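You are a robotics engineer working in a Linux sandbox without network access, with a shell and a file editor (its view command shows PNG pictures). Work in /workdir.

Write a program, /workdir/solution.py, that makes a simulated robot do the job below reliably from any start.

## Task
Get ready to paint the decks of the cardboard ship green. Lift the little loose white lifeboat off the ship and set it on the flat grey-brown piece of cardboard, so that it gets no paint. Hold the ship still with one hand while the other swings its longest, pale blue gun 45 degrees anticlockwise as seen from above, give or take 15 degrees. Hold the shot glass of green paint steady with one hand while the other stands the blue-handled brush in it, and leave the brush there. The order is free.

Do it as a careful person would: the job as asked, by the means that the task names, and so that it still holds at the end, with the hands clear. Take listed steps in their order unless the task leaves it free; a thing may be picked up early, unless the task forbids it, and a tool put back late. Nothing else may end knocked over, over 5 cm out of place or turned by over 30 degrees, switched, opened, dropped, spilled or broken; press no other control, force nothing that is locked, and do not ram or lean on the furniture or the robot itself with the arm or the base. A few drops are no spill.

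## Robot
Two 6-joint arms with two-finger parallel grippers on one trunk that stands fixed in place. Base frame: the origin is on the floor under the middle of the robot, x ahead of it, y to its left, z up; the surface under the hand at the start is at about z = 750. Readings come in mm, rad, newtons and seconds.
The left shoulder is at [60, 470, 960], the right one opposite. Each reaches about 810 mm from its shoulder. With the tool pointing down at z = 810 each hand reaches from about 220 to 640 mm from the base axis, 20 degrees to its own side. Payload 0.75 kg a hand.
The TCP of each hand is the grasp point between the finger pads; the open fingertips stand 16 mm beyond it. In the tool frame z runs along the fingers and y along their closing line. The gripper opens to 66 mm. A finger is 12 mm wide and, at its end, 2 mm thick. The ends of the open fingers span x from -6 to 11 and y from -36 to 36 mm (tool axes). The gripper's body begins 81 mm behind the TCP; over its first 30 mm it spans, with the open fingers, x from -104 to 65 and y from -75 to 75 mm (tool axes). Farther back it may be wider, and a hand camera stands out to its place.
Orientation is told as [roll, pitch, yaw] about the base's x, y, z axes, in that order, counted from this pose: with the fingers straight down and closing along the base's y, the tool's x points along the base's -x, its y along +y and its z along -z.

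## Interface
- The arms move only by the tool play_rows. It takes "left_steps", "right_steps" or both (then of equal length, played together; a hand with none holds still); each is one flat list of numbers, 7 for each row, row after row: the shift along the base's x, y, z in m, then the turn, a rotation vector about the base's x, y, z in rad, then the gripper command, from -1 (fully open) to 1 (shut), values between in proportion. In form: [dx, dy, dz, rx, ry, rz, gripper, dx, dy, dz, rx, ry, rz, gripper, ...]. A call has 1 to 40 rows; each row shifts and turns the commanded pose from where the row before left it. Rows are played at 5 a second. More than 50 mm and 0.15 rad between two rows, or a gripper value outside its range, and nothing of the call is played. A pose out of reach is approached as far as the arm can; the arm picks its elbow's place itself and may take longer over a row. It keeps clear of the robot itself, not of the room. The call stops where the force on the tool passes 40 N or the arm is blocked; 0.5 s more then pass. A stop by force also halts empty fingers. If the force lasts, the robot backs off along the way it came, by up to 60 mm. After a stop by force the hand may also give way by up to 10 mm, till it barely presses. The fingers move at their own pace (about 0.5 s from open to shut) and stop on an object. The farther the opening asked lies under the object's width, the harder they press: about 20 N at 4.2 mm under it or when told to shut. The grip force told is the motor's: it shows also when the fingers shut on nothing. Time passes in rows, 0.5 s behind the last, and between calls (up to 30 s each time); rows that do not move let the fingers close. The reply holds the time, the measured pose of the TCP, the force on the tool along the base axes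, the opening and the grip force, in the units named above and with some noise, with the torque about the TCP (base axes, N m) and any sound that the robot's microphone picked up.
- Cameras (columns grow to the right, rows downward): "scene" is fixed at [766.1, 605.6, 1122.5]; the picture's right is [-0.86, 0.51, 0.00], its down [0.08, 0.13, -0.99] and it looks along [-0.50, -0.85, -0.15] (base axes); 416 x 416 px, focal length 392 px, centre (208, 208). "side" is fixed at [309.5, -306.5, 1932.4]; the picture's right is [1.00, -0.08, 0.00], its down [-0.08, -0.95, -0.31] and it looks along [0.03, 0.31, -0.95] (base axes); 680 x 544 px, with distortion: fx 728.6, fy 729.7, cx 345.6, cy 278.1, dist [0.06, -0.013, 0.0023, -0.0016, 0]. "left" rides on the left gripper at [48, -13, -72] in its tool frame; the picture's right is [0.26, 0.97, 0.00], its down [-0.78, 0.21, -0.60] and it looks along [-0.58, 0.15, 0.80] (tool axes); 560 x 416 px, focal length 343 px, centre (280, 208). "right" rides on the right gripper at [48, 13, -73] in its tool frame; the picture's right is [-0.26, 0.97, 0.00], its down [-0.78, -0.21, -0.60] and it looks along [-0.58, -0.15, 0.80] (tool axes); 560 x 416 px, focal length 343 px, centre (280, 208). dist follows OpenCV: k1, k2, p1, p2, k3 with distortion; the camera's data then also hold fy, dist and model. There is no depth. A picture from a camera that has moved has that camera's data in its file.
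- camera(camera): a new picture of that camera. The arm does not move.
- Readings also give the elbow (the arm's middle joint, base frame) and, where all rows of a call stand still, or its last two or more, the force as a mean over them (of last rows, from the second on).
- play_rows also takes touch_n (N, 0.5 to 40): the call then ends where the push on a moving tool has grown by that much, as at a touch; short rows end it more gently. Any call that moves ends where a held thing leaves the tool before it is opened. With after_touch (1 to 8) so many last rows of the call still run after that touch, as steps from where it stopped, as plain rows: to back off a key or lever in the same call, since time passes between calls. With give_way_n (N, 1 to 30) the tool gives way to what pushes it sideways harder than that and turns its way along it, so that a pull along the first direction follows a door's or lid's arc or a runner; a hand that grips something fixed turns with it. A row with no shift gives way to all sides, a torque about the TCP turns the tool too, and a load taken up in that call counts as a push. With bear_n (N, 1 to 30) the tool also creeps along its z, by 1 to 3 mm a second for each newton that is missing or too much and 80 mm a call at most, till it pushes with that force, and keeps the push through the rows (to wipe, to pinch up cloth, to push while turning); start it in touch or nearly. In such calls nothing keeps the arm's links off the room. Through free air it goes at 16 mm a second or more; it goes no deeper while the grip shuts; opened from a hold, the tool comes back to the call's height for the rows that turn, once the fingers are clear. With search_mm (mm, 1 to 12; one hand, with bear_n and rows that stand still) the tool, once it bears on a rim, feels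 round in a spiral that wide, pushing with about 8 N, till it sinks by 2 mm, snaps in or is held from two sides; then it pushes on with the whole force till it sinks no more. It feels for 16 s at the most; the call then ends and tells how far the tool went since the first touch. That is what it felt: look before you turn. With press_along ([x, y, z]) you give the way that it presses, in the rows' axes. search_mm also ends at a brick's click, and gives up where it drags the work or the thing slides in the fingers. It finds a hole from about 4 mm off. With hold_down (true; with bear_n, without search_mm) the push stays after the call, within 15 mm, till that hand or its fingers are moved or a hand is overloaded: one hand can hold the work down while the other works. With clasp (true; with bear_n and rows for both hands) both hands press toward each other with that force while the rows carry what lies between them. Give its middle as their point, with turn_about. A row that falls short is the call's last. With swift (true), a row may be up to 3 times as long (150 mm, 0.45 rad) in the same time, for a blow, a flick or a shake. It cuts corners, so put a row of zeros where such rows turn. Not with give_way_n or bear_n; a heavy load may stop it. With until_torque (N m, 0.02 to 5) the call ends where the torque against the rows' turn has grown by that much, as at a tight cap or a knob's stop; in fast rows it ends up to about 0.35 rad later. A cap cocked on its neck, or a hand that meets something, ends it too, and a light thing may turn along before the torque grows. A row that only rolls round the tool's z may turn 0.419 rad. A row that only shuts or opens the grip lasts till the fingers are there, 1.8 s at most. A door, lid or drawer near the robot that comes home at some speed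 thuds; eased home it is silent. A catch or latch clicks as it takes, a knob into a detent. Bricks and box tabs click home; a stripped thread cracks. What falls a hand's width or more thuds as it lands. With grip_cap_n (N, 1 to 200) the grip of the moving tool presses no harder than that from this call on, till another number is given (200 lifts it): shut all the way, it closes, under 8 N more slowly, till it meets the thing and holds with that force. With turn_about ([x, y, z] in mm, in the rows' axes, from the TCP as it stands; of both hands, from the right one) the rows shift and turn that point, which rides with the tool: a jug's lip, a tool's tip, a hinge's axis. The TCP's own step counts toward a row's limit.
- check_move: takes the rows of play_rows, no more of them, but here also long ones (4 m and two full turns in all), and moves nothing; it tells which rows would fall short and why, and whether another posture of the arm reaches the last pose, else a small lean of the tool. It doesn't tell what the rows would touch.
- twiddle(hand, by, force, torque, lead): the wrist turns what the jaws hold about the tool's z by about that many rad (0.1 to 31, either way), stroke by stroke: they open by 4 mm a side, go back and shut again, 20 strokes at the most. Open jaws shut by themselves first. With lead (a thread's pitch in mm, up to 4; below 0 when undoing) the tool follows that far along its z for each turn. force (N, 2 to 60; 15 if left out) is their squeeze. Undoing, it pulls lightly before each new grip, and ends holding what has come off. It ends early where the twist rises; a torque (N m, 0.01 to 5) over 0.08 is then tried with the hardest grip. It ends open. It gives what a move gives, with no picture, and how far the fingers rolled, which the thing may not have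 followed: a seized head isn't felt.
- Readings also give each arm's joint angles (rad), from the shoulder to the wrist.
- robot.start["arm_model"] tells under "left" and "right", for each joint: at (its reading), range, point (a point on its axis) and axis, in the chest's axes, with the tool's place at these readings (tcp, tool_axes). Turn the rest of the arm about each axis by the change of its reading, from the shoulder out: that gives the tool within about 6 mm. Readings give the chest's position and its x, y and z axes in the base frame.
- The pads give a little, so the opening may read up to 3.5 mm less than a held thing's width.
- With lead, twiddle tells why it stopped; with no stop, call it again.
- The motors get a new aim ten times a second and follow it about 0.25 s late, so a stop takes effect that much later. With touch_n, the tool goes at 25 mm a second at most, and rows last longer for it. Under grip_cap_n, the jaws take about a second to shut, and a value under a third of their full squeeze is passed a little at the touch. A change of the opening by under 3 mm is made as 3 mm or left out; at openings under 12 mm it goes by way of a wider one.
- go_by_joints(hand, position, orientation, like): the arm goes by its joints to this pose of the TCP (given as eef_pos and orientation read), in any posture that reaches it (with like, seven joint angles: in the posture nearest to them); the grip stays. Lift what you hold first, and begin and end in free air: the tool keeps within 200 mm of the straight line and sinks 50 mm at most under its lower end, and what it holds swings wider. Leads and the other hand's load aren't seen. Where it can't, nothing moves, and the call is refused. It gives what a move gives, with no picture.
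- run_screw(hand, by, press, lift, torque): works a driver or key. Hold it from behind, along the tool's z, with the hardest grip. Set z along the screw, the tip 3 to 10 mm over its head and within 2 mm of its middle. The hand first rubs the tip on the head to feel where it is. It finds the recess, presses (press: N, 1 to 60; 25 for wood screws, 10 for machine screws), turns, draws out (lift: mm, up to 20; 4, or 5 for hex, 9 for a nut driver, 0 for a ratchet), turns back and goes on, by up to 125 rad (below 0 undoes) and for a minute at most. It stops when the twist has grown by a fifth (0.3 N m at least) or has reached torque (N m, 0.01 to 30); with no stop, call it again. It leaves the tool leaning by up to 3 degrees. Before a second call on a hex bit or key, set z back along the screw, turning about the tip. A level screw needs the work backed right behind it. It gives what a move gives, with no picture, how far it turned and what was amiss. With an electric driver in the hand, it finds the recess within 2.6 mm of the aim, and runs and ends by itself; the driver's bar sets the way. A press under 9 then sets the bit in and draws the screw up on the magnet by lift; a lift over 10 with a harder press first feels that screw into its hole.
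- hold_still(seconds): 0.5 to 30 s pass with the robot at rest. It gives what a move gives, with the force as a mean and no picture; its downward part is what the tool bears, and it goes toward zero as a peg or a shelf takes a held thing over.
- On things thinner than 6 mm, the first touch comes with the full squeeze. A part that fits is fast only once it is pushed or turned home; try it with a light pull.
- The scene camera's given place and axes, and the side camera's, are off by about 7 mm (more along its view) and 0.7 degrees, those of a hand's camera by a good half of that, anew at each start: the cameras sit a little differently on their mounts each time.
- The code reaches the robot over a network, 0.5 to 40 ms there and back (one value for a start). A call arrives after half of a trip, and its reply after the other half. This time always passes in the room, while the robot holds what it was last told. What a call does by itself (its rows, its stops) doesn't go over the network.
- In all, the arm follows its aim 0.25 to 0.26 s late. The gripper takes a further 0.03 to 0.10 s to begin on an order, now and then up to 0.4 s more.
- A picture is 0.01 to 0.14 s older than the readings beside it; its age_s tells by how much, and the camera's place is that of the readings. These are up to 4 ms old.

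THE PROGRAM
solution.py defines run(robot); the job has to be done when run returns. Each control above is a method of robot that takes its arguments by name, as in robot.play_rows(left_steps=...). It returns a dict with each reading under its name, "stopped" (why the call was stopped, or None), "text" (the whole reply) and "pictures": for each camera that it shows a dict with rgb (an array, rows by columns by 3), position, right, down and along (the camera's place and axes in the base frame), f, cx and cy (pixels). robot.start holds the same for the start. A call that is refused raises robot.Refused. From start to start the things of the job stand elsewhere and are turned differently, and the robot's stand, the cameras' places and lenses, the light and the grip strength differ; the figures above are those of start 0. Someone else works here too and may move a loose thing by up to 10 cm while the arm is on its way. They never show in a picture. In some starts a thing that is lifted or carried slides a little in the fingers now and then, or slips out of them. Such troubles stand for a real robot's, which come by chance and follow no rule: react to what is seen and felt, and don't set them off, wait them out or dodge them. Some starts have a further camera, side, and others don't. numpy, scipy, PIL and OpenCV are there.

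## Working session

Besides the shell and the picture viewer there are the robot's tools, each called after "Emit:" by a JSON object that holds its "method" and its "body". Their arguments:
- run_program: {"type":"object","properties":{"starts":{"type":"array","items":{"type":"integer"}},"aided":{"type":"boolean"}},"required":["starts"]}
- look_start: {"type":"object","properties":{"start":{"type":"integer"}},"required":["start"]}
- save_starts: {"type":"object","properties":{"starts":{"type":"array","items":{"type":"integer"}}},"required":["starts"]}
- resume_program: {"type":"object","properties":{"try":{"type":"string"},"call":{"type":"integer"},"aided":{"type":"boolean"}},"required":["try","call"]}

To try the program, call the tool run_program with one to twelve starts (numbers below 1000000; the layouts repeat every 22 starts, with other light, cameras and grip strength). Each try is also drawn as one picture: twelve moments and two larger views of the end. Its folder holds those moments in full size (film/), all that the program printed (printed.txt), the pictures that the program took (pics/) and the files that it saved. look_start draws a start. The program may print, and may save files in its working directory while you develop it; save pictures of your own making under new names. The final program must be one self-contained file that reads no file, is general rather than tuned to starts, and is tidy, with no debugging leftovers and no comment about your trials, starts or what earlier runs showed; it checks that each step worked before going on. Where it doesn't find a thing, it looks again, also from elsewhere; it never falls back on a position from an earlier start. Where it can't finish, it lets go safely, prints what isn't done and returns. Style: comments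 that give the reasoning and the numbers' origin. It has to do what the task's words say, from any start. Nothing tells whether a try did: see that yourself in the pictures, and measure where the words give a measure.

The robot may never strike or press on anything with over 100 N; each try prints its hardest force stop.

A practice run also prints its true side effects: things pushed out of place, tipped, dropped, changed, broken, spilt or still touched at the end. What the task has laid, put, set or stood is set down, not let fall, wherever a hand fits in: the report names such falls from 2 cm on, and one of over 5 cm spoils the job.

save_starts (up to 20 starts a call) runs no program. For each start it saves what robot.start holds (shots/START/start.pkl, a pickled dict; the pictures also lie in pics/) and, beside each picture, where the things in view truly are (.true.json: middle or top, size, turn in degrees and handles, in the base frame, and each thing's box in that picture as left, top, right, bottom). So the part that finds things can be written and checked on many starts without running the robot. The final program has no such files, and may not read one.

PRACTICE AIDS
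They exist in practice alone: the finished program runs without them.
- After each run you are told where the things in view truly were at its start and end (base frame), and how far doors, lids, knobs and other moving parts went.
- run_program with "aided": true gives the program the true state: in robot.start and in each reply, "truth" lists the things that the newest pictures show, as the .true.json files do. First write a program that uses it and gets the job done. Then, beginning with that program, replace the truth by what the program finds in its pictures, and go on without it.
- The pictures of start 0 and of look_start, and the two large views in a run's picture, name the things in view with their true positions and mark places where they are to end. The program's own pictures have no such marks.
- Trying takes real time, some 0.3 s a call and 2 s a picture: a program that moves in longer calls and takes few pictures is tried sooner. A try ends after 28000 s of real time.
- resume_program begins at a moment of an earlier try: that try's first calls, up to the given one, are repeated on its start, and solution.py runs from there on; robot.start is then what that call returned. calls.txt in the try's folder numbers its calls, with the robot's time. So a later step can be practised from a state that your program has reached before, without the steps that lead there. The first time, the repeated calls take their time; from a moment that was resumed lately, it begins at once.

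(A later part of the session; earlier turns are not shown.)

```bash
cd /workdir; ls runs | tail -30; ls runs/026_start1012; cat runs/026_start1012/printed.txt; ls runs/026_start1012/pics | head -100
```

```text
024_start82
024_start91
024_start92
024_start93
024_start94
024_start95
024_start96
024_start97
025_start1000
025_start1001
025_start1002
025_start1003
025_start1004
025_start1005
025_start1006
025_start1007
025_start1008
025_start1009
025_start1010
026_start1011
026_start1012
026_start1013
026_start1014
026_start1015
026_start1016
026_start1017
026_start1018
026_start1019
026_start1020
026_start1021
calls.txt
film
film.png
pics
printed.txt
solution.py
Trouble: the right arm was stopped: stopped in row 8 (right hand): the held thing left the tool; the commanded pose is now the measured one
Trouble: the lifeboat is not to be seen
Trouble: the lifeboat is not to be seen
Trouble: the lifeboat is not to be seen
Not done: the lifeboat is not on the cardboard.
000_left.json
000_left.png
000_right.json
000_right.png
000_scene.json
000_scene.png
000_side.json
000_side.png
007_right.json
007_right.png
012_right.json
012_right.png
018_right.json
018_right.png
024_right.json
024_right.png
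029_right.json
029_right.png
034_right.json
034_right.png
040_left.json
040_left.png
045_left.json
045_left.png
051_left.json
051_left.png
057_left.json
057_left.png
062_left.json
062_left.png
067_left.json
067_left.png
075_right.json
075_right.png
080_right.json
080_right.png
086_right.json
086_right.png
091_right.json
091_right.png
117_right.json
117_right.png
121_right.json
121_right.png
127_right.json
127_right.png
132_right.json
132_right.png
137_right.json
137_right.png
143_right.json
143_right.png
149_right.json
149_right.png
154_right.json
154_right.png
160_right.json
160_right.png
165_right.json
165_right.png
169_right.json
169_right.png
175_right.json
175_right.png
180_right.json
180_right.png
184_right.json
184_right.png
189_right.json
189_right.png
194_right.json
194_right.png
198_right.json
198_right.png
204_right.json
204_right.png
208_right.json
208_right.png
213_right.json
213_right.png
218_right.json
218_right.png
224_right.json
224_right.png
228_right.json
228_right.png
234_right.json
234_right.png
239_right.json
239_right.png
243_right.json
243_right.png
248_right.json
248_right.png
253_right.json
253_right.png
258_right.json
258_right.png
262_right.json
262_right.png
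```

View /workdir/runs/026_start1012/film.png

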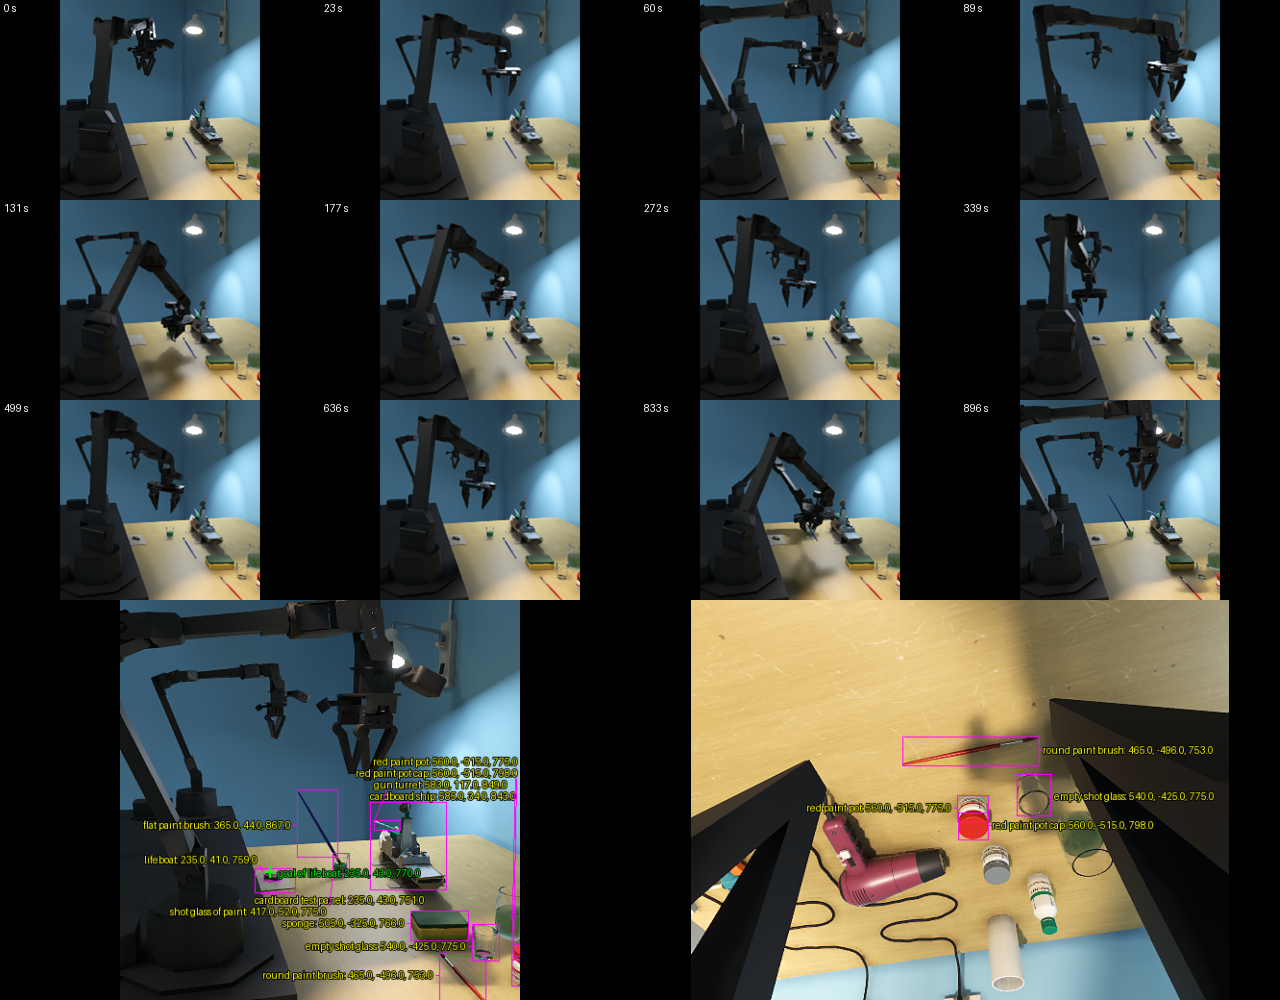

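```bash
cd /workdir; sed -n 88,135p runs/026_start1012/calls.txt | cut -c1-260
```

```text
88 137.0 s play_rows
89 138.9 s play_rows
90 140.8 s play_rows
91 142.6 s play_rows
92 144.3 s play_rows
93 145.8 s play_rows
94 146.8 s hold_still
95 146.8 s camera
96 150.6 s play_rows
97 152.3 s play_rows
98 153.3 s hold_still
99 153.3 s camera
100 161.8 s play_rows
101 163.7 s play_rows
102 165.4 s play_rows
103 166.4 s hold_still
104 166.4 s camera
105 176.8 s play_rows
106 178.6 s play_rows
107 179.6 s hold_still
108 179.6 s camera
109 188.5 s play_rows
110 190.0 s play_rows
111 191.0 s hold_still
112 191.0 s camera
113 199.9 s play_rows
114 201.6 s play_rows
115 203.3 s play_rows
116 204.3 s hold_still
117 204.3 s camera
118 214.5 s play_rows
119 216.2 s play_rows
120 217.9 s play_rows
121 218.9 s hold_still
122 218.9 s camera
123 232.3 s play_rows
124 233.8 s play_rows
125 234.8 s hold_still
126 234.8 s camera
127 250.3 s play_rows
128 252.2 s play_rows
129 254.1 s play_rows
130 255.1 s hold_still
131 255.1 s camera
132 272.0 s play_rows
133 273.5 s play_rows
134 274.5 s hold_still
135 274.5 s camera
```

```bash
cd /workdir; cat src/g_job.py
```

```text
# --------------------------------------------------------------------------------------
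# The job. Wherever several poses are listed, the first one with room for the hand is taken.
# --------------------------------------------------------------------------------------

STANDOFF = 35.0  # the last look is from this far: near, but the fingers are still clear
# Grip forces (N): enough to hold but not to dent cardboard, and the full squeeze.
GENTLE, FIRM = 10.0, 200.0
# What the fingers read when they hold each thing: its width (16, 22, 7 and 42 mm), less up to
# 3.5 mm that the pads give.
WIDTHS = {"lifeboat": (8, 20), "ship": (16, 28), "brush": (3, 10), "glass": (35, 45)}


def low_grasp(point, axes, height):
    """The pose whose fingertips are centred over a point, their low corners this far above it."""
    pose = pose_with(TIP, point, axes)
    corners = pose.to_base(FINGER_OUTLINE[1:3])
    return pose.shifted((point[2] + height - corners[:, 2].min()) * UP)


def straight_in(pose):
    """A way in along the fingers: where the hand takes its last look, and where it ends."""
    return backed(pose, STANDOFF), pose


def stands(brush):
    """Whether the brush was found, and with its bristles down."""
    return brush is not None and brush.R[2, 0] < -0.5


def worked(action, *arguments):
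    try:
        action(*arguments)
    except Trouble as trouble:
        print("Trouble:", trouble)
        return False
    return True


class Job:
    """The right hand carries things and holds the ship, whose stern lies on its side; the left
    hand swings the gun and holds the glass."""

    def __init__(self, robot):
        calibration = Calibration({hand: Chain(robot.start, hand) for hand in ("right", "left")})
        self.room = Room(table=standing(0, 0, TABLE, 0), stand=standing(0, 0, TABLE, 0))
        self.arms = self.right, self.left = [Arm(robot, hand, calibration, self.room)
                                             for hand in calibration.chains]
        self.right.other, self.left.other = self.left, self.right
        self.eyes = Eyes(self.arms, calibration, self.room)
        self.gun_goal = None

    def close_in(self, arm, name, plan, gap):
        """Brings the fingers round a thing, on the way in that plan gives for where it is. The
        thing may have been moved meanwhile, so the hand looks again from close by."""
        for _ in range(5):
            lookout, pose = plan()
            arm.set_gap(FULL_GAP)
            arm.travel(backed(lookout, STANDOFF))
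            arm.line(lookout, step=6)
            seen = self.eyes.note(name, [self.eyes.look(arm)])
            if seen:
                start, end = plan()
                distance, angle = end.apart(pose)
                if distance < 8 and angle < 8 * DEG:  # so much can be made good on the way in
                    arm.set_gap(gap)
                    arm.approach(end, start)
                    return
            arm.line(backed(lookout, STANDOFF))
            if not seen:
                self.eyes.search(name, arm)
        raise Trouble(f"the {name} is never where it was seen before")

    def room_for(self, arm, way, gap, without=()):
        """The leeway of close_in on this way in. Farther out the hand is less exact."""
        lookout, pose = way
        return min(arm.leeway([pose, pose.toward(lookout, 0.5)], gap, without),
                   arm.leeway([lookout], FULL_GAP, without, 5),
                   arm.leeway([backed(lookout, STANDOFF)], FULL_GAP, without, 15))

    def shut_on(self, arm, name, force):
        arm.relax()
        arm.set_gap(0, grip_cap_n=force)
        self.check_hold(arm, name)

    def check_hold(self, arm, name):
        if not WIDTHS[name][0] < arm.gap < WIDTHS[name][1]:
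            raise Trouble(f"the {arm.hand} fingers are {arm.gap:.0f} mm apart, not on the {name}")

    def release(self, arm, gap):
        arm.set_gap(gap)
        arm.unload()
        arm.line(backed(arm.pose, 2 * STANDOFF), step=6)

    # ---- The lifeboat ----

    BOAT_GAP = 28.0  # 6 mm to spare on each side, and narrow enough to fit beside the ship's rail
    BOAT_LIFT = 17.0  # over the rail (6 mm), with 10 mm for the arm's sag

    def boat_grasp(self):
        """Across the boat, the fingers leaning toward the bow so that the hand clears the mast.
        They end 2 mm over the deck: a push there would tip the ship on its feet."""
        arm, boat = self.right, self.room["lifeboat"]
        along = heading(boat)
        along += np.pi * (np.cos(along - arm.bearing(boat.p) - 30 * DEG) < 0)
        poses = (low_grasp(boat.p + shift * level(along), aim(along + flip, tilt * DEG), 2)
                 for flip in (0, np.pi) for shift in (0, -6, 6, -12, 12)
                 for tilt in (25, 35, 15, 45, 0))
        return best_of(map(straight_in, poses), lambda way: self.room_for(arm, way, self.BOAT_GAP),
                       "to grasp the lifeboat")

    def boat_place(self):
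        """The hand's pose with the boat on the panel, as near its middle as there is room for."""
        arm, panel, tool = self.right, self.room["panel"], self.right.pose
        swing = arm.bearing(panel.p) - arm.bearing(tool.p)
        spots = sorted(itertools.product((0, 20, -20, 35, -35), (0, 12, -12)), key=np.linalg.norm)
        poses = (pose_with(arm.held.p, panel.to_base([x, y, PANEL + 1]),
                           about_z(swing + more * DEG) @ tool.R)
                 for x, y in spots for more in (0, -15, 15, -30, 30, -45, 45))

        def leeway(pose):
            in_and_out = [pose.shifted(20 * UP), pose, backed(pose, 2 * STANDOFF)]
            return arm.leeway(in_and_out, self.BOAT_GAP, ["table"], 12)

        return best_of(poses, leeway, "to set the lifeboat down")

    def lift_boat(self):
        """Clear of what it lies on; first astern, if it lies under the small guns."""
        arm, grasp, astern = self.right, self.right.pose, -self.room["ship"].R[:, 0]

        def leeway(shift):
            return arm.leeway([grasp.shifted(shift * astern + self.BOAT_LIFT * UP)], margin=6)

        shift = best_of(range(0, 41, 10), leeway, "to lift the lifeboat")
        if shift:
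            arm.line(grasp.shifted(shift * astern + 4 * UP), step=4)
        arm.line(grasp.shifted(shift * astern + self.BOAT_LIFT * UP), step=4)

    def carry_low(self, arm, end):
        """Sideways off the ship, then down and on close over the table, round what is in the way:
        whatever happens, the boat has not far to fall."""
        start = arm.pose
        onward, margin = azimuth_of(end.p - start.p), min(12, arm.clearance(arm.joints) - 1)

        def routes():
            for rise, distance, veer in itertools.product(
                    (0, 60), (0, 90, 130, 180), (0, 30, -30, 60, -60, 90)):
                out = start.shifted(distance * level(onward + veer * DEG))
                down = out.shifted((end.p[2] + rise - out.p[2]) * UP)
                yield [start, out, down, end.shifted(rise * UP), end]

        def leeway(route):
            poses = [pose for a, b in zip(route, route[1:]) for pose in between(a, b, 20)]
            return arm.leeway(poses, margin=margin)

        route = best_of(routes(), leeway, "to carry the lifeboat")
        for a, b in zip(route, route[1:]):
            if max(a.apart(b)) > 0.01:
                arm.line(b, step=14)

    def boat_is_on_panel(self):
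        """The boat is too small for the survey, so it is sought from close by where it may be."""
        deck = self.room["ship"].carry(AFT_DECK)
        boat = self.eyes.search("lifeboat", self.right, deck, self.room["panel"])
        if boat.p[2] > self.room["table"].p[2] + DECK / 2:
            return False
        panel = self.eyes.note("panel", [self.eyes.last]) or self.eyes.search("panel", self.right)
        ends = panel.to_own(boat.to_base([(-22, 0, 0), (22, 0, 0)]))
        return (np.abs(ends[:, :2]) < [67, 37]).all()  # 8 mm inside the panel's edges

    def move_lifeboat(self):
        arm = self.right
        if "panel" not in self.room:
            self.eyes.search("panel", arm)
        if self.boat_is_on_panel():
            return
        self.close_in(arm, "lifeboat", self.boat_grasp, self.BOAT_GAP)
        self.shut_on(arm, "lifeboat", GENTLE)
        arm.load("lifeboat")
        place = self.boat_place()
        self.lift_boat()
        self.carry_low(arm, place.shifted(20 * UP))
        self.check_hold(arm, "lifeboat")
        arm.approach(place)
        self.release(arm, self.BOAT_GAP)
        arm.set_gap(FULL_GAP)
        if not self.boat_is_on_panel():
            raise Trouble("the lifeboat is not seen to lie within the cardboard's edges")

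    # ---- The gun ----

    TOWER_GAP = 44.0  # the tower is 22 mm wide
    BARREL_GAPS = 26.0, 13.0  # to go round the barrel, and to push it without squeezing it

    def gun_angle(self):
        return wrap(heading(self.room["gun"]) - heading(self.room["ship"]))

    def tower_grasp(self):
        """From astern round the tower, between the bridge (105 mm up) and the platform (147)."""
        arm, tower = self.right, self.room["tower"]
        poses = (pose_with(np.array([2, 0, 5]), tower.to_base([-11, 1.5, 125]),
                           aim(heading(tower) - skew * DEG, tilt * DEG))
                 for skew in (0, 4, 8) for tilt in (65, 60, 70))
        return best_of(map(straight_in, poses), lambda way: self.room_for(arm, way, self.TOWER_GAP),
                       "to hold the ship")

    def straddle(self, angle, axes):
        """The pose with the barrel, were it turned on by an angle, 10 mm deep between the fingers
        and 20 mm from its muzzle. Only the axes' roll changes, to keep the fingers along it."""
        gun, ahead = self.room["gun"].carry(standing(0, 0, 0, angle)), axes[:, 2]
        across = unit(np.cross(gun.R @ (barrel(1) - barrel(0)), ahead))
        across *= np.sign(across @ axes[:, 1])
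        rolled = np.c_[np.cross(across, ahead), across, ahead]
        return pose_with(TIP - [0, 0, 10], gun.to_base(barrel(55)), rolled)

    def push_barrel(self):
        """The fingers lead the barrel round its arc loosely, so they can't strain its pivot."""
        arm, (wide, narrow) = self.left, self.BARREL_GAPS
        angle = self.gun_goal - self.gun_angle()
        facing = heading(self.room["gun"]) + angle / 2 + np.pi

        def leeway(axes):
            ways = (straight_in(self.straddle(share * angle, axes)) for share in (0, 0.5, 1))
            return min(self.room_for(arm, way, wide, ["gun"]) for way in ways)

        axes = best_of((aim(facing + more * DEG, tilt * DEG) for more in (0, 10, 20, 30, 40)
                        for tilt in (35, 45, 52)), leeway, "to swing the gun")
        self.close_in(arm, "gun", lambda: straight_in(self.straddle(0, axes)), wide)
        arm.set_gap(narrow)
        angle = self.gun_goal - self.gun_angle()
        play = np.sign(angle) * 3 * DEG  # the barrel lags by that much between the fingers
        arc = [self.straddle(part, axes) for part in np.linspace(0, angle + play, 14)[1:]]
        try:
            arm.follow([arm.posture(pose) for pose in arc], learn=0.7)
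        finally:
            self.room["gun"] = self.room["gun"].carry(standing(0, 0, 0, angle))
        self.release(arm, wide)
        arm.set_gap(FULL_GAP)

    def swing_gun(self):
        if self.gun_goal is None:
            if "gun" not in self.room:
                self.eyes.search("gun", self.left)
            self.gun_goal = self.gun_angle() + 45 * DEG
        self.room["tower"] = self.eyes.search("ship", self.right)
        self.close_in(self.right, "tower", self.tower_grasp, self.TOWER_GAP)
        self.shut_on(self.right, "ship", GENTLE)
        for _ in range(3):
            self.push_barrel()
            self.eyes.search("gun", self.left)
            off = abs(self.gun_goal - self.gun_angle())
            if off < 7 * DEG:  # half of what is allowed
                self.release(self.right, self.TOWER_GAP)
                return
        raise Trouble(f"the gun is still {off / DEG:.0f} degrees off")

    # ---- The brush ----

    BRUSH_GAP = 30.0  # 11 mm to spare on each side
    BRUSH_FREE = 44.0  # wide enough to leave the leaning brush without touching it

    def brush_grasp(self):
        """Like a pen, near its balance point: the fingers lean toward the bristles. They end just
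        over the table, so as to reach below the round handle's middle."""
        arm, brush = self.right, self.room["brush"]

        def leeway(way):
            return self.room_for(arm, way, self.BRUSH_GAP, ["brush"])

        points = (brush.to_base([along, 0, -BRUSH_AXIS]) for along in (10, -10, 30, -35, 45, -60))
        poses = (low_grasp(point, aim(heading(brush), tilt * DEG), 0.8)
                 for point in points for tilt in (25, 32, 18, 10, 0))
        return best_of(map(straight_in, poses), leeway, "to grasp the brush")

    def glass_grasp(self, azimuth, tilt):
        """From the side, so that the mouth stays free. The last look is a steeper one: from the
        rim's own height there is no telling how far away the glass is."""
        middle = self.room["glass"].to_base([0, 0, 34])
        return (pose_with(np.array([-5, 0, 55]), middle, aim(azimuth, 32 * DEG)),
                pose_with(np.array([3, 0, 4]), middle, aim(azimuth, tilt)))

    def dip_poses(self, spin, toward):
        """The right hand's poses with the brush over the glass (50 mm high), upright in it, and
        leaning nearly as it will rest, its tip just over the glass's thick bottom."""
        upright = np.c_[-UP, np.cross(level(spin), -UP), level(spin)]
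        held, poses = self.right.held, []
        for back, height, lean in ((0, 72, 0), (0, 30, 0), (6, 12, 26 * DEG)):
            axes = turn(lean * np.cross(UP, level(toward))) @ upright @ held.R.T
            tip = self.room["glass"].p - back * level(toward) + height * UP
            poses.append(pose_with(held.to_base(BRUSH_TIP), tip, axes))
        return poses

    def dip_plan(self):
        """Directions for both hands that leave them the most room. The brush is to lean along
        the fingers' closing line, so that it follows a finger onto the rim as they open."""
        right, left, glass = self.right, self.left, self.room["glass"]
        apart = ["glass", "table", "other arm"]
        holds = []
        for more, tilt in itertools.product(range(-60, 61, 15), (64, 56)):
            direction = left.bearing(glass.p) + more * DEG, tilt * DEG
            lookout, pose = self.glass_grasp(*direction)
            in_and_out = [lookout, lookout.toward(pose, 0.5), pose, backed(pose, 2 * STANDOFF)]
            spare = left.leeway(in_and_out, FULL_GAP, apart)
            if spare > 0:
                holds.append((spare, direction, left.spheres(left.solve(pose), FULL_GAP)))
        best, most = None, 0
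        for spin, side in itertools.product(every(10), (0, np.pi)):
            poses = self.dip_poses(spin, spin + side)
            spare = right.leeway(poses + [backed(poses[-1], 2 * STANDOFF)], self.BRUSH_FREE, apart)
            if spare > most:
                spheres = np.concatenate([right.spheres(right.solve(pose), self.BRUSH_FREE)
                                          for pose in poses])
                # The brush's tip itself is meant to come between the left hand's fingers.
                spheres = spheres[np.linalg.norm(spheres[:, :3] - glass.p, axis=1) > 100]
                for hold_spare, direction, hold in holds:
                    least = min(spare, hold_spare, gap_between(spheres, hold))
                    if least > most:
                        best, most = ((spin, spin + side), direction), least
        if best is None:
            raise Trouble("there is no room to stand the brush in the glass")
        return best

    def pick_up_brush(self):
        arm = self.right
        self.close_in(arm, "brush", self.brush_grasp, self.BRUSH_GAP)
        self.shut_on(arm, "brush", FIRM)
        arm.load("brush")
        # The pads have drawn it into their middle plane. It is round, so its z may as well be
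        # their closing line.
        along, across = unit(arm.held.R[:, 0] * [1, 0, 1]), [0, 1, 0]
        arm.held = Pose(arm.held.p * [1, 0, 1], np.c_[along, np.cross(across, along), across])
        arm.line(arm.pose.shifted(60 * UP), step=6)
        self.check_hold(arm, "brush")

    def hold_glass(self, direction):
        arm = self.left
        self.close_in(arm, "glass", lambda: self.glass_grasp(*direction), FULL_GAP)
        self.shut_on(arm, "glass", GENTLE)
        # The fingers have drawn the glass midway between them.
        glass, across = self.room["glass"], arm.pose.R[:, 1] * [1, 1, 0]
        self.room["glass"] = glass.shifted(across * (across @ (arm.pose.p - glass.p)))

    def insert_brush(self, dip):
        """Leans the brush in the glass. It may have slid on the way: the hand's own camera shows
        a turn, and the other hand's shows how deep it is."""
        arm = self.right
        arm.travel(self.dip_poses(*dip)[0].shifted(30 * UP))
        self.check_hold(arm, "brush")
        angle = self.eyes.brush_turn(arm)
        if abs(angle) > 5 * DEG:  # less may be an error of measurement, and still hits the mouth
            pads = arm.held.to_own(TIP) * [1, 0, 0]
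            arm.held = arm.held.carry(pose_with(pads, pads, about_z(angle)))
        over, inside, _ = self.dip_poses(*dip)
        arm.line(over, step=6)
        arm.approach(inside, over)
        arm.held = arm.held.shifted(self.eyes.brush_shift(arm))
        arm.approach(self.dip_poses(*dip)[-1])

    def stand_brush(self):
        right, left = self.right, self.left
        left.park()
        if "glass" not in self.room:
            self.eyes.search("glass", right)
        if stands(self.eyes.search("brush", right)):
            return
        self.pick_up_brush()
        dip, direction = self.dip_plan()
        self.hold_glass(direction)
        self.insert_brush(dip)
        for gap in (14, 20, 27, 35):  # by steps, so that it sinks against the rim without a knock
            right.set_gap(gap)
        self.release(right, self.BRUSH_FREE)
        right.set_gap(FULL_GAP)
        self.release(left, FULL_GAP)
        if not stands(self.eyes.note("brush", [self.eyes.look(arm) for arm in self.arms])):
            raise Trouble("the brush is not seen to stand in the glass")

    # ---- All of it ----

    def let_go(self, arm):
        """After trouble: lays back what the hand still carries, opens it and withdraws it."""
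        if arm.cargo and arm.gap > WIDTHS[arm.cargo][0]:
            arm.retrace()
        arm.unload()
        if arm.grip > -1 or arm.clearance(arm.joints) < 10:
            self.release(arm, min(arm.gap + 20, FULL_GAP))
        arm.set_gap(FULL_GAP)

    def attempt(self, step, times):
        """Whether the step worked at one of so many goes."""
        for _ in range(times):
            if worked(step):
                return True
            for arm in self.arms:
                if not worked(self.let_go, arm):  # the cargo may slip out on its way back
                    worked(self.let_go, arm)
        return False

    def work(self):
        """Returns what is not done. The lifeboat goes first, as it lies where the hand holds the
        ship from; the brush comes last, as it then stands high and is easily knocked."""
        steps = {"the lifeboat is not on the cardboard": self.move_lifeboat,
                 "the gun is not swung by 45 degrees": self.swing_gun,
                 "the brush does not stand in the glass": self.stand_brush}
        if self.attempt(self.eyes.survey, 2):
            steps = {what: step for what, step in steps.items() if not self.attempt(step, 4)}
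        for arm in self.arms:
            self.attempt(arm.park, 2)
        return list(steps)


def run(robot):
    undone = Job(robot).work()
    print("Not done: " + "; ".join(undone) + "." if undone else "All steps are done and checked.")
```

```bash
cd /workdir; cat src/f_search.py
```

```text
# --------------------------------------------------------------------------------------
# Looking for the things.
# --------------------------------------------------------------------------------------

# Where the right hand looks from at first, mirrored for the left: place, then azimuth, tilt
# and roll in degrees. All are well over the mast, and each joint turns between them.
SURVEY = [((290, -230, 1030), 70, -12, 0), ((330, -190, 1010), 50, 5, -40),
          ((400, -260, 1020), 100, 12, 10), ((330, -50, 1015), 5, 10, 20),
          ((260, -90, 1040), 60, -15, 50), ((350, -340, 1050), 20, -8, -20)]
# The part of the table in front of both arms: its middle and half its size.
FIELD, FIELD_REACH = (430, -60), (290, 340)
MOVED = (120, 120)  # someone may move a thing by 10 cm
# The point of each thing to look at, and from how far all that is needed of it is in the picture.
SIGHTS = {"ship": ((-70, 0, 70), 170), "tower": ((-70, 0, 70), 170), "gun": (barrel(45), 150),
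          "lifeboat": ((0, 0, 0), 140), "panel": ((0, 0, 0), 170), "brush": ((60, 0, 0), 190),
          "glass": ((0, 0, 25), 150)}


def every(step, whole=360):
    """Headings in steps of so many degrees."""
    return np.arange(0, whole, step) * DEG


class Eyes:
    """Keeps the room up to date. Each finder takes views, a centre and a reach, and gives the
    thing's pose or None. The least fits lie about midway between those of the thing in a poor
    view and those of the best other spot on the table."""

    def __init__(self, arms, calibration, room):
        self.arms, self.calibration, self.room = arms, calibration, room
        self.last = None  # the newest view
        self.finders = {"ship": self.ship, "tower": self.tower, "gun": self.gun,
                        "lifeboat": self.lifeboat, "panel": self.panel,
                        "brush": self.brush, "glass": self.glass}

    def on_table(self, place):
        return np.array([place[0], place[1], self.calibration.table])

    def ship(self, views, centre, reach):
        near, near_fit = self.room.get("ship"), 0
        if near:
            # Seen end on, it fits nearly as well a few mm ahead or astern; the toll keeps it put.
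            near, near_fit = SHIP_EDGES.fit(views, near, (6, 6, 0), 3 * DEG, 2, toll=0.02)
        if near_fit < 0.55:
            reach = np.add(reach, 150)  # the centre may be that of a part at either end
            pose, rough = SHIP_COLOURS.spot(views, self.on_table(centre), reach, every(4), 4)
            pose, fit = SHIP_EDGES.fit(views, pose, (12, 12, 0), 5 * DEG, 3)
            if rough > 0.6 and fit > max(0.42, near_fit + 0.15):
                return pose
        return near if near_fit > 0.3 else None

    def tower(self, views, centre, reach):
        """From close astern it hides the rest. Its pose is the ship's, shifted sideways to fit."""
        pose, fit = TOWER_EDGES.fit(views, self.room["ship"], (0, 6, 0), 0, 1)
        return pose if fit > 0.6 else self.note("ship", views)

    def gun(self, views, centre, reach):
        # From ahead, few of the ship's edges show; a barrel that fits vouches for its last place.
        ship = self.ship(views, centre, reach) or self.room.get("ship")
        if ship:
            pivot = Pose(ship.to_base(GUN_PIVOT), ship.R)
            pose, _ = BARREL.fit(views, pivot, (0, 0, 0), 100 * DEG, 2)
            pose, fit = BARREL.fit(views, pose, (0, 3, 0), 0, 1)
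            if fit > 0.3:
                self.room["ship"] = ship
                return pose

    def boat_places(self, views, centre, reach):
        """Where the lifeboat may lie: on the aft deck, on the panel, or fallen on the table. Each
        place is given by the views that show some of it, its middle and half its size."""
        def shows(view, point):  # unhidden, and from so near that the boat would be 50 pixels long
            return (view.sees(point) and np.linalg.norm(view.camera.p - point) < 300
                    and self.room.clearance(rod(view.camera.p, point, 0, 30)) > 0)

        def place(middle, half_x, half_y):
            points = middle.to_base([(x, 0, 10) for x in (-half_x, 0, half_x)])
            near = [view for view in views if any(shows(view, point) for point in points)]
            return near, middle, (half_x, half_y, 0)

        near, *_ = place(self.room["ship"].carry(AFT_DECK), 36, 20)
        if near and self.note("ship", views):  # the deck is where these views show it
            yield place(self.room["ship"].carry(AFT_DECK), 36, 20)
        if "panel" in self.room:
            yield place(self.room["panel"].shifted(PANEL * UP), 66, 40)
        spot, _ = BOAT_COLOURS.spot(views, self.on_table(centre), reach, every(10, 180), 2)
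        yield place(spot, 6, 6)

    def lifeboat(self, views, centre, reach):
        for near, middle, extent in self.boat_places(views, centre, reach):
            pose, rough = BOAT_HULL.fit(near, middle, extent, np.pi, 2)
            ways = (pose.carry(standing(0, 0, 0, yaw)) for yaw in (0, np.pi))  # its ends are alike
            pose, fit = BOAT_EDGES.best_fit(near, ways, (5, 4, 0), 12 * DEG, 1)
            # Only its top is white, so this also tells that it lies upright.
            top = pose.to_base(BOAT_WHITE)
            white = [sample(view.shade("white"), view.pixels(top)) > 0.5 for view in near]
            if (rough + fit) / 2 > 0.53 and np.mean(white) > 0.5:
                return pose

    def panel(self, views, centre, reach):
        pose, fit = PANEL_COLOURS.spot(views, self.on_table(centre), reach, every(5, 180), 3)
        if "panel" in self.room:
            # A view of only a part fits many places; the last one stands unless it fits worse.
            last = self.room["panel"]
            near, near_fit = PANEL_COLOURS.spot(views, last.p, (5, 5), [heading(last)], 3)
            if near_fit > fit - 0.05:
                pose, fit = near, near_fit
        return pose if fit > 0.22 else None

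    def brush(self, views, centre, reach):
        last = self.room.get("brush")
        if last and last.p[2] > self.calibration.table + 20:  # once lifted, it may be in the glass
            glass = standing(*self.room["glass"].p, heading(last) + np.pi)
            pose, fit = LEANING_HANDLE.fit(views, glass, (6, 6, 0), np.pi, 2, toll=0.001)
            if fit > 0.5:
                return pose.carry(LEANING)
        spot, _ = BRUSH_COLOURS.spot(views, self.on_table(centre), reach, every(2), 2)
        # By its colour, the paint in the glass may pass for the bristles: try the last place too.
        guesses = (standing(*self.on_table(guess.p) + BRUSH_AXIS * UP, heading(guess))
                   for guess in filter(None, (spot, last)))
        pose, fit = BRUSH_RODS.best_fit(views, guesses, (6, 4, 0), 2 * DEG, 1)
        # Unless the bristles are seen, the handle alone may be taken the wrong way round.
        if fit > 0.35 and BRISTLES.fit(views, pose)[1] > 0.3:
            return pose

    def glass(self, views, centre, reach):
        pose, rough = GLASS_COLOURS.spot(views, self.on_table(centre), reach, [0], 2)
        pose, fit = GLASS_EDGES.fit(views, pose, (8, 8, 0), 0, 1)
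        return pose if rough > 0.3 and fit > 0.4 else None

    def brush_turn(self, arm):
        """The angle by which the brush has turned between the right hand's pads, to 3 degrees.
        The camera sits some 13 mm beside their middle plane, so the handle's line in its picture
        tells it."""
        view, mount = self.look(arm), self.calibration.mount(arm.hand)
        rows = np.arange(3, 115)  # these show the handle behind the fingertips
        blue = (view.shade("blue")[rows] > 0.5).astype(np.uint8)
        _, blots = cv2.connectedComponents(blue)
        handle = blots == 1 + np.bincount(blots.ravel(), minlength=2)[1:].argmax()
        if handle.any(1).mean() < 0.9:
            raise Trouble("the brush's handle is not seen between the fingers")
        rows, handle = rows[handle.any(1)], handle[handle.any(1)]
        # The edge away from the camera tells the most. The colour's border there shifts with the
        # light; the straight line of steepest change near it does not.
        nudges = np.array(list(itertools.product(np.arange(-6, 6.1, 0.2), repeat=2)))
        lines = np.polyval(np.polyfit(rows, handle.argmax(1), 1), rows)
        lines = lines + np.linspace(*nudges.T, len(rows), axis=1)
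        slope = np.linalg.norm(cv2.Sobel(blur(view.rgb.astype(np.float32), 0.7), -1, 1, 0), axis=2)
        edge = lines[sample(slope, np.dstack(np.broadcast_arrays(lines, rows))).sum(1).argmax()]
        rays = np.c_[(np.c_[edge, rows][[0, -1]] - view.centre) / view.focal, [1, 1]] @ mount.R.T
        back, front = arm.held.to_own(mount.p - rays * mount.p[1] / rays[:, 1:2])
        # The handle's taper of 1.15 degrees counts the more, the flatter that plane is seen.
        slant = np.linalg.norm(unit(np.cross(*rays))[::2])
        return azimuth_of(front - back) + 1.15 * DEG / slant

    def brush_shift(self, arm):
        """How far the brush lies off its place in the hand, as the other hand's camera sees it."""
        view, brush = self.look(arm.other), arm.pose.carry(arm.held)
        along, ferrule = brush.R[:, 0], brush.to_base(FERRULE)
        across = unit(np.cross(view.camera.p - ferrule, along))
        frame = Pose(ferrule, np.c_[along, across, np.cross(along, across)])
        found, fit = FERRULE_RODS.fit([view], frame, (18, 12, 0), 15 * DEG, 1.5, toll=0.005)
        if fit < 0.22:
            raise Trouble("the brush is not seen to enter the glass")
        return (found.p - ferrule) @ arm.pose.R

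    def tour(self, arm, round_):
        """Brings the hand to each of the survey's viewpoints; each round has other ones."""
        for (x, y, z), azimuth, tilt, roll in SURVEY:
            place = np.array([x, arm.side * (y + 10) - 10, z + 15 * round_])
            angles = np.array([arm.side * (azimuth - 12 * round_), tilt, arm.side * roll])
            arm.travel(Pose(place, aim(*angles * DEG)))
            yield

    def survey(self):
        """Calibrates both arms and finds what stands on the table."""
        views, names = [], ("ship", "gun", "panel", "brush", "glass")
        for round_ in range(3):
            for arm in self.arms:
                arm.other.park()
                views += [arm.picture() for _ in self.tour(arm, round_)]
            self.arms[-1].park()
            self.calibration.start(views)
            self.room["table"] = standing(0, 0, self.calibration.table, 0)
            # A good calibration leaves the fingertips about 1 mm in doubt.
            sound = all(self.calibration.uncertainty(arm.hand, arm.joints) < 3 for arm in self.arms)
            if sound and all([self.note(name, views, FIELD, FIELD_REACH) for name in names]):
                return
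        if not sound or "ship" not in self.room:
            raise Trouble("the cameras don't show the table and the ship well enough")

    def note(self, name, views, centre=None, reach=MOVED):
        """Seeks a thing in these views, near its last place unless told otherwise."""
        pose = self.finders[name](views, self.room[name].p if centre is None else centre, reach)
        if pose:
            self.room[name] = pose
        return pose

    def look(self, arm):
        """A view from where the hand is. It also tells more exactly where that is."""
        view = self.last = arm.picture()
        self.calibration.add(view)
        arm.bias = self.calibration.tool_in(view).p - arm.chain.pose(arm.joints).p
        return view

    def viewpoints(self, arm, point, distance):
        """Poses that have a point about this far ahead of the fingers, in the free part of the
        picture: one from each of three sides, as far as there is room."""
        for farther, aside in ((1, 15), (1.4, -15), (1.2, 50)):
            ahead = np.array([-0.35, 0, 1]) * farther * distance
            azimuths = arm.bearing(point) + arm.side * (aside + np.array([0, 20, -20, 40])) * DEG
            poses = (pose_with(ahead, point, aim(azimuth, tilt * DEG))
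                     for azimuth in azimuths for tilt in (20, 35, 5, 45))
            with contextlib.suppress(Trouble):
                yield best_of(poses, lambda pose: arm.leeway([pose], margin=TRANSIT), "to look")

    def search(self, name, arm, *elsewhere):
        """Looks round a thing's last place and any others given, then over the whole field."""
        views, (point, distance) = [], SIGHTS[name]
        for place in filter(None, [self.room.get(name), *elsewhere]):
            for pose in self.viewpoints(arm, place.to_base(point), distance):
                arm.travel(pose)
                views.append(self.look(arm))
                if self.note(name, views[-1:], place.p):
                    return self.room[name]
                if len(views) > 1 and self.note(name, views, place.p, (250, 250)):
                    return self.room[name]
        views += [self.look(arm) for _ in self.tour(arm, 0)]
        if not self.note(name, views, FIELD, FIELD_REACH):
            raise Trouble(f"the {name} is not to be seen")
        return self.room[name]
```

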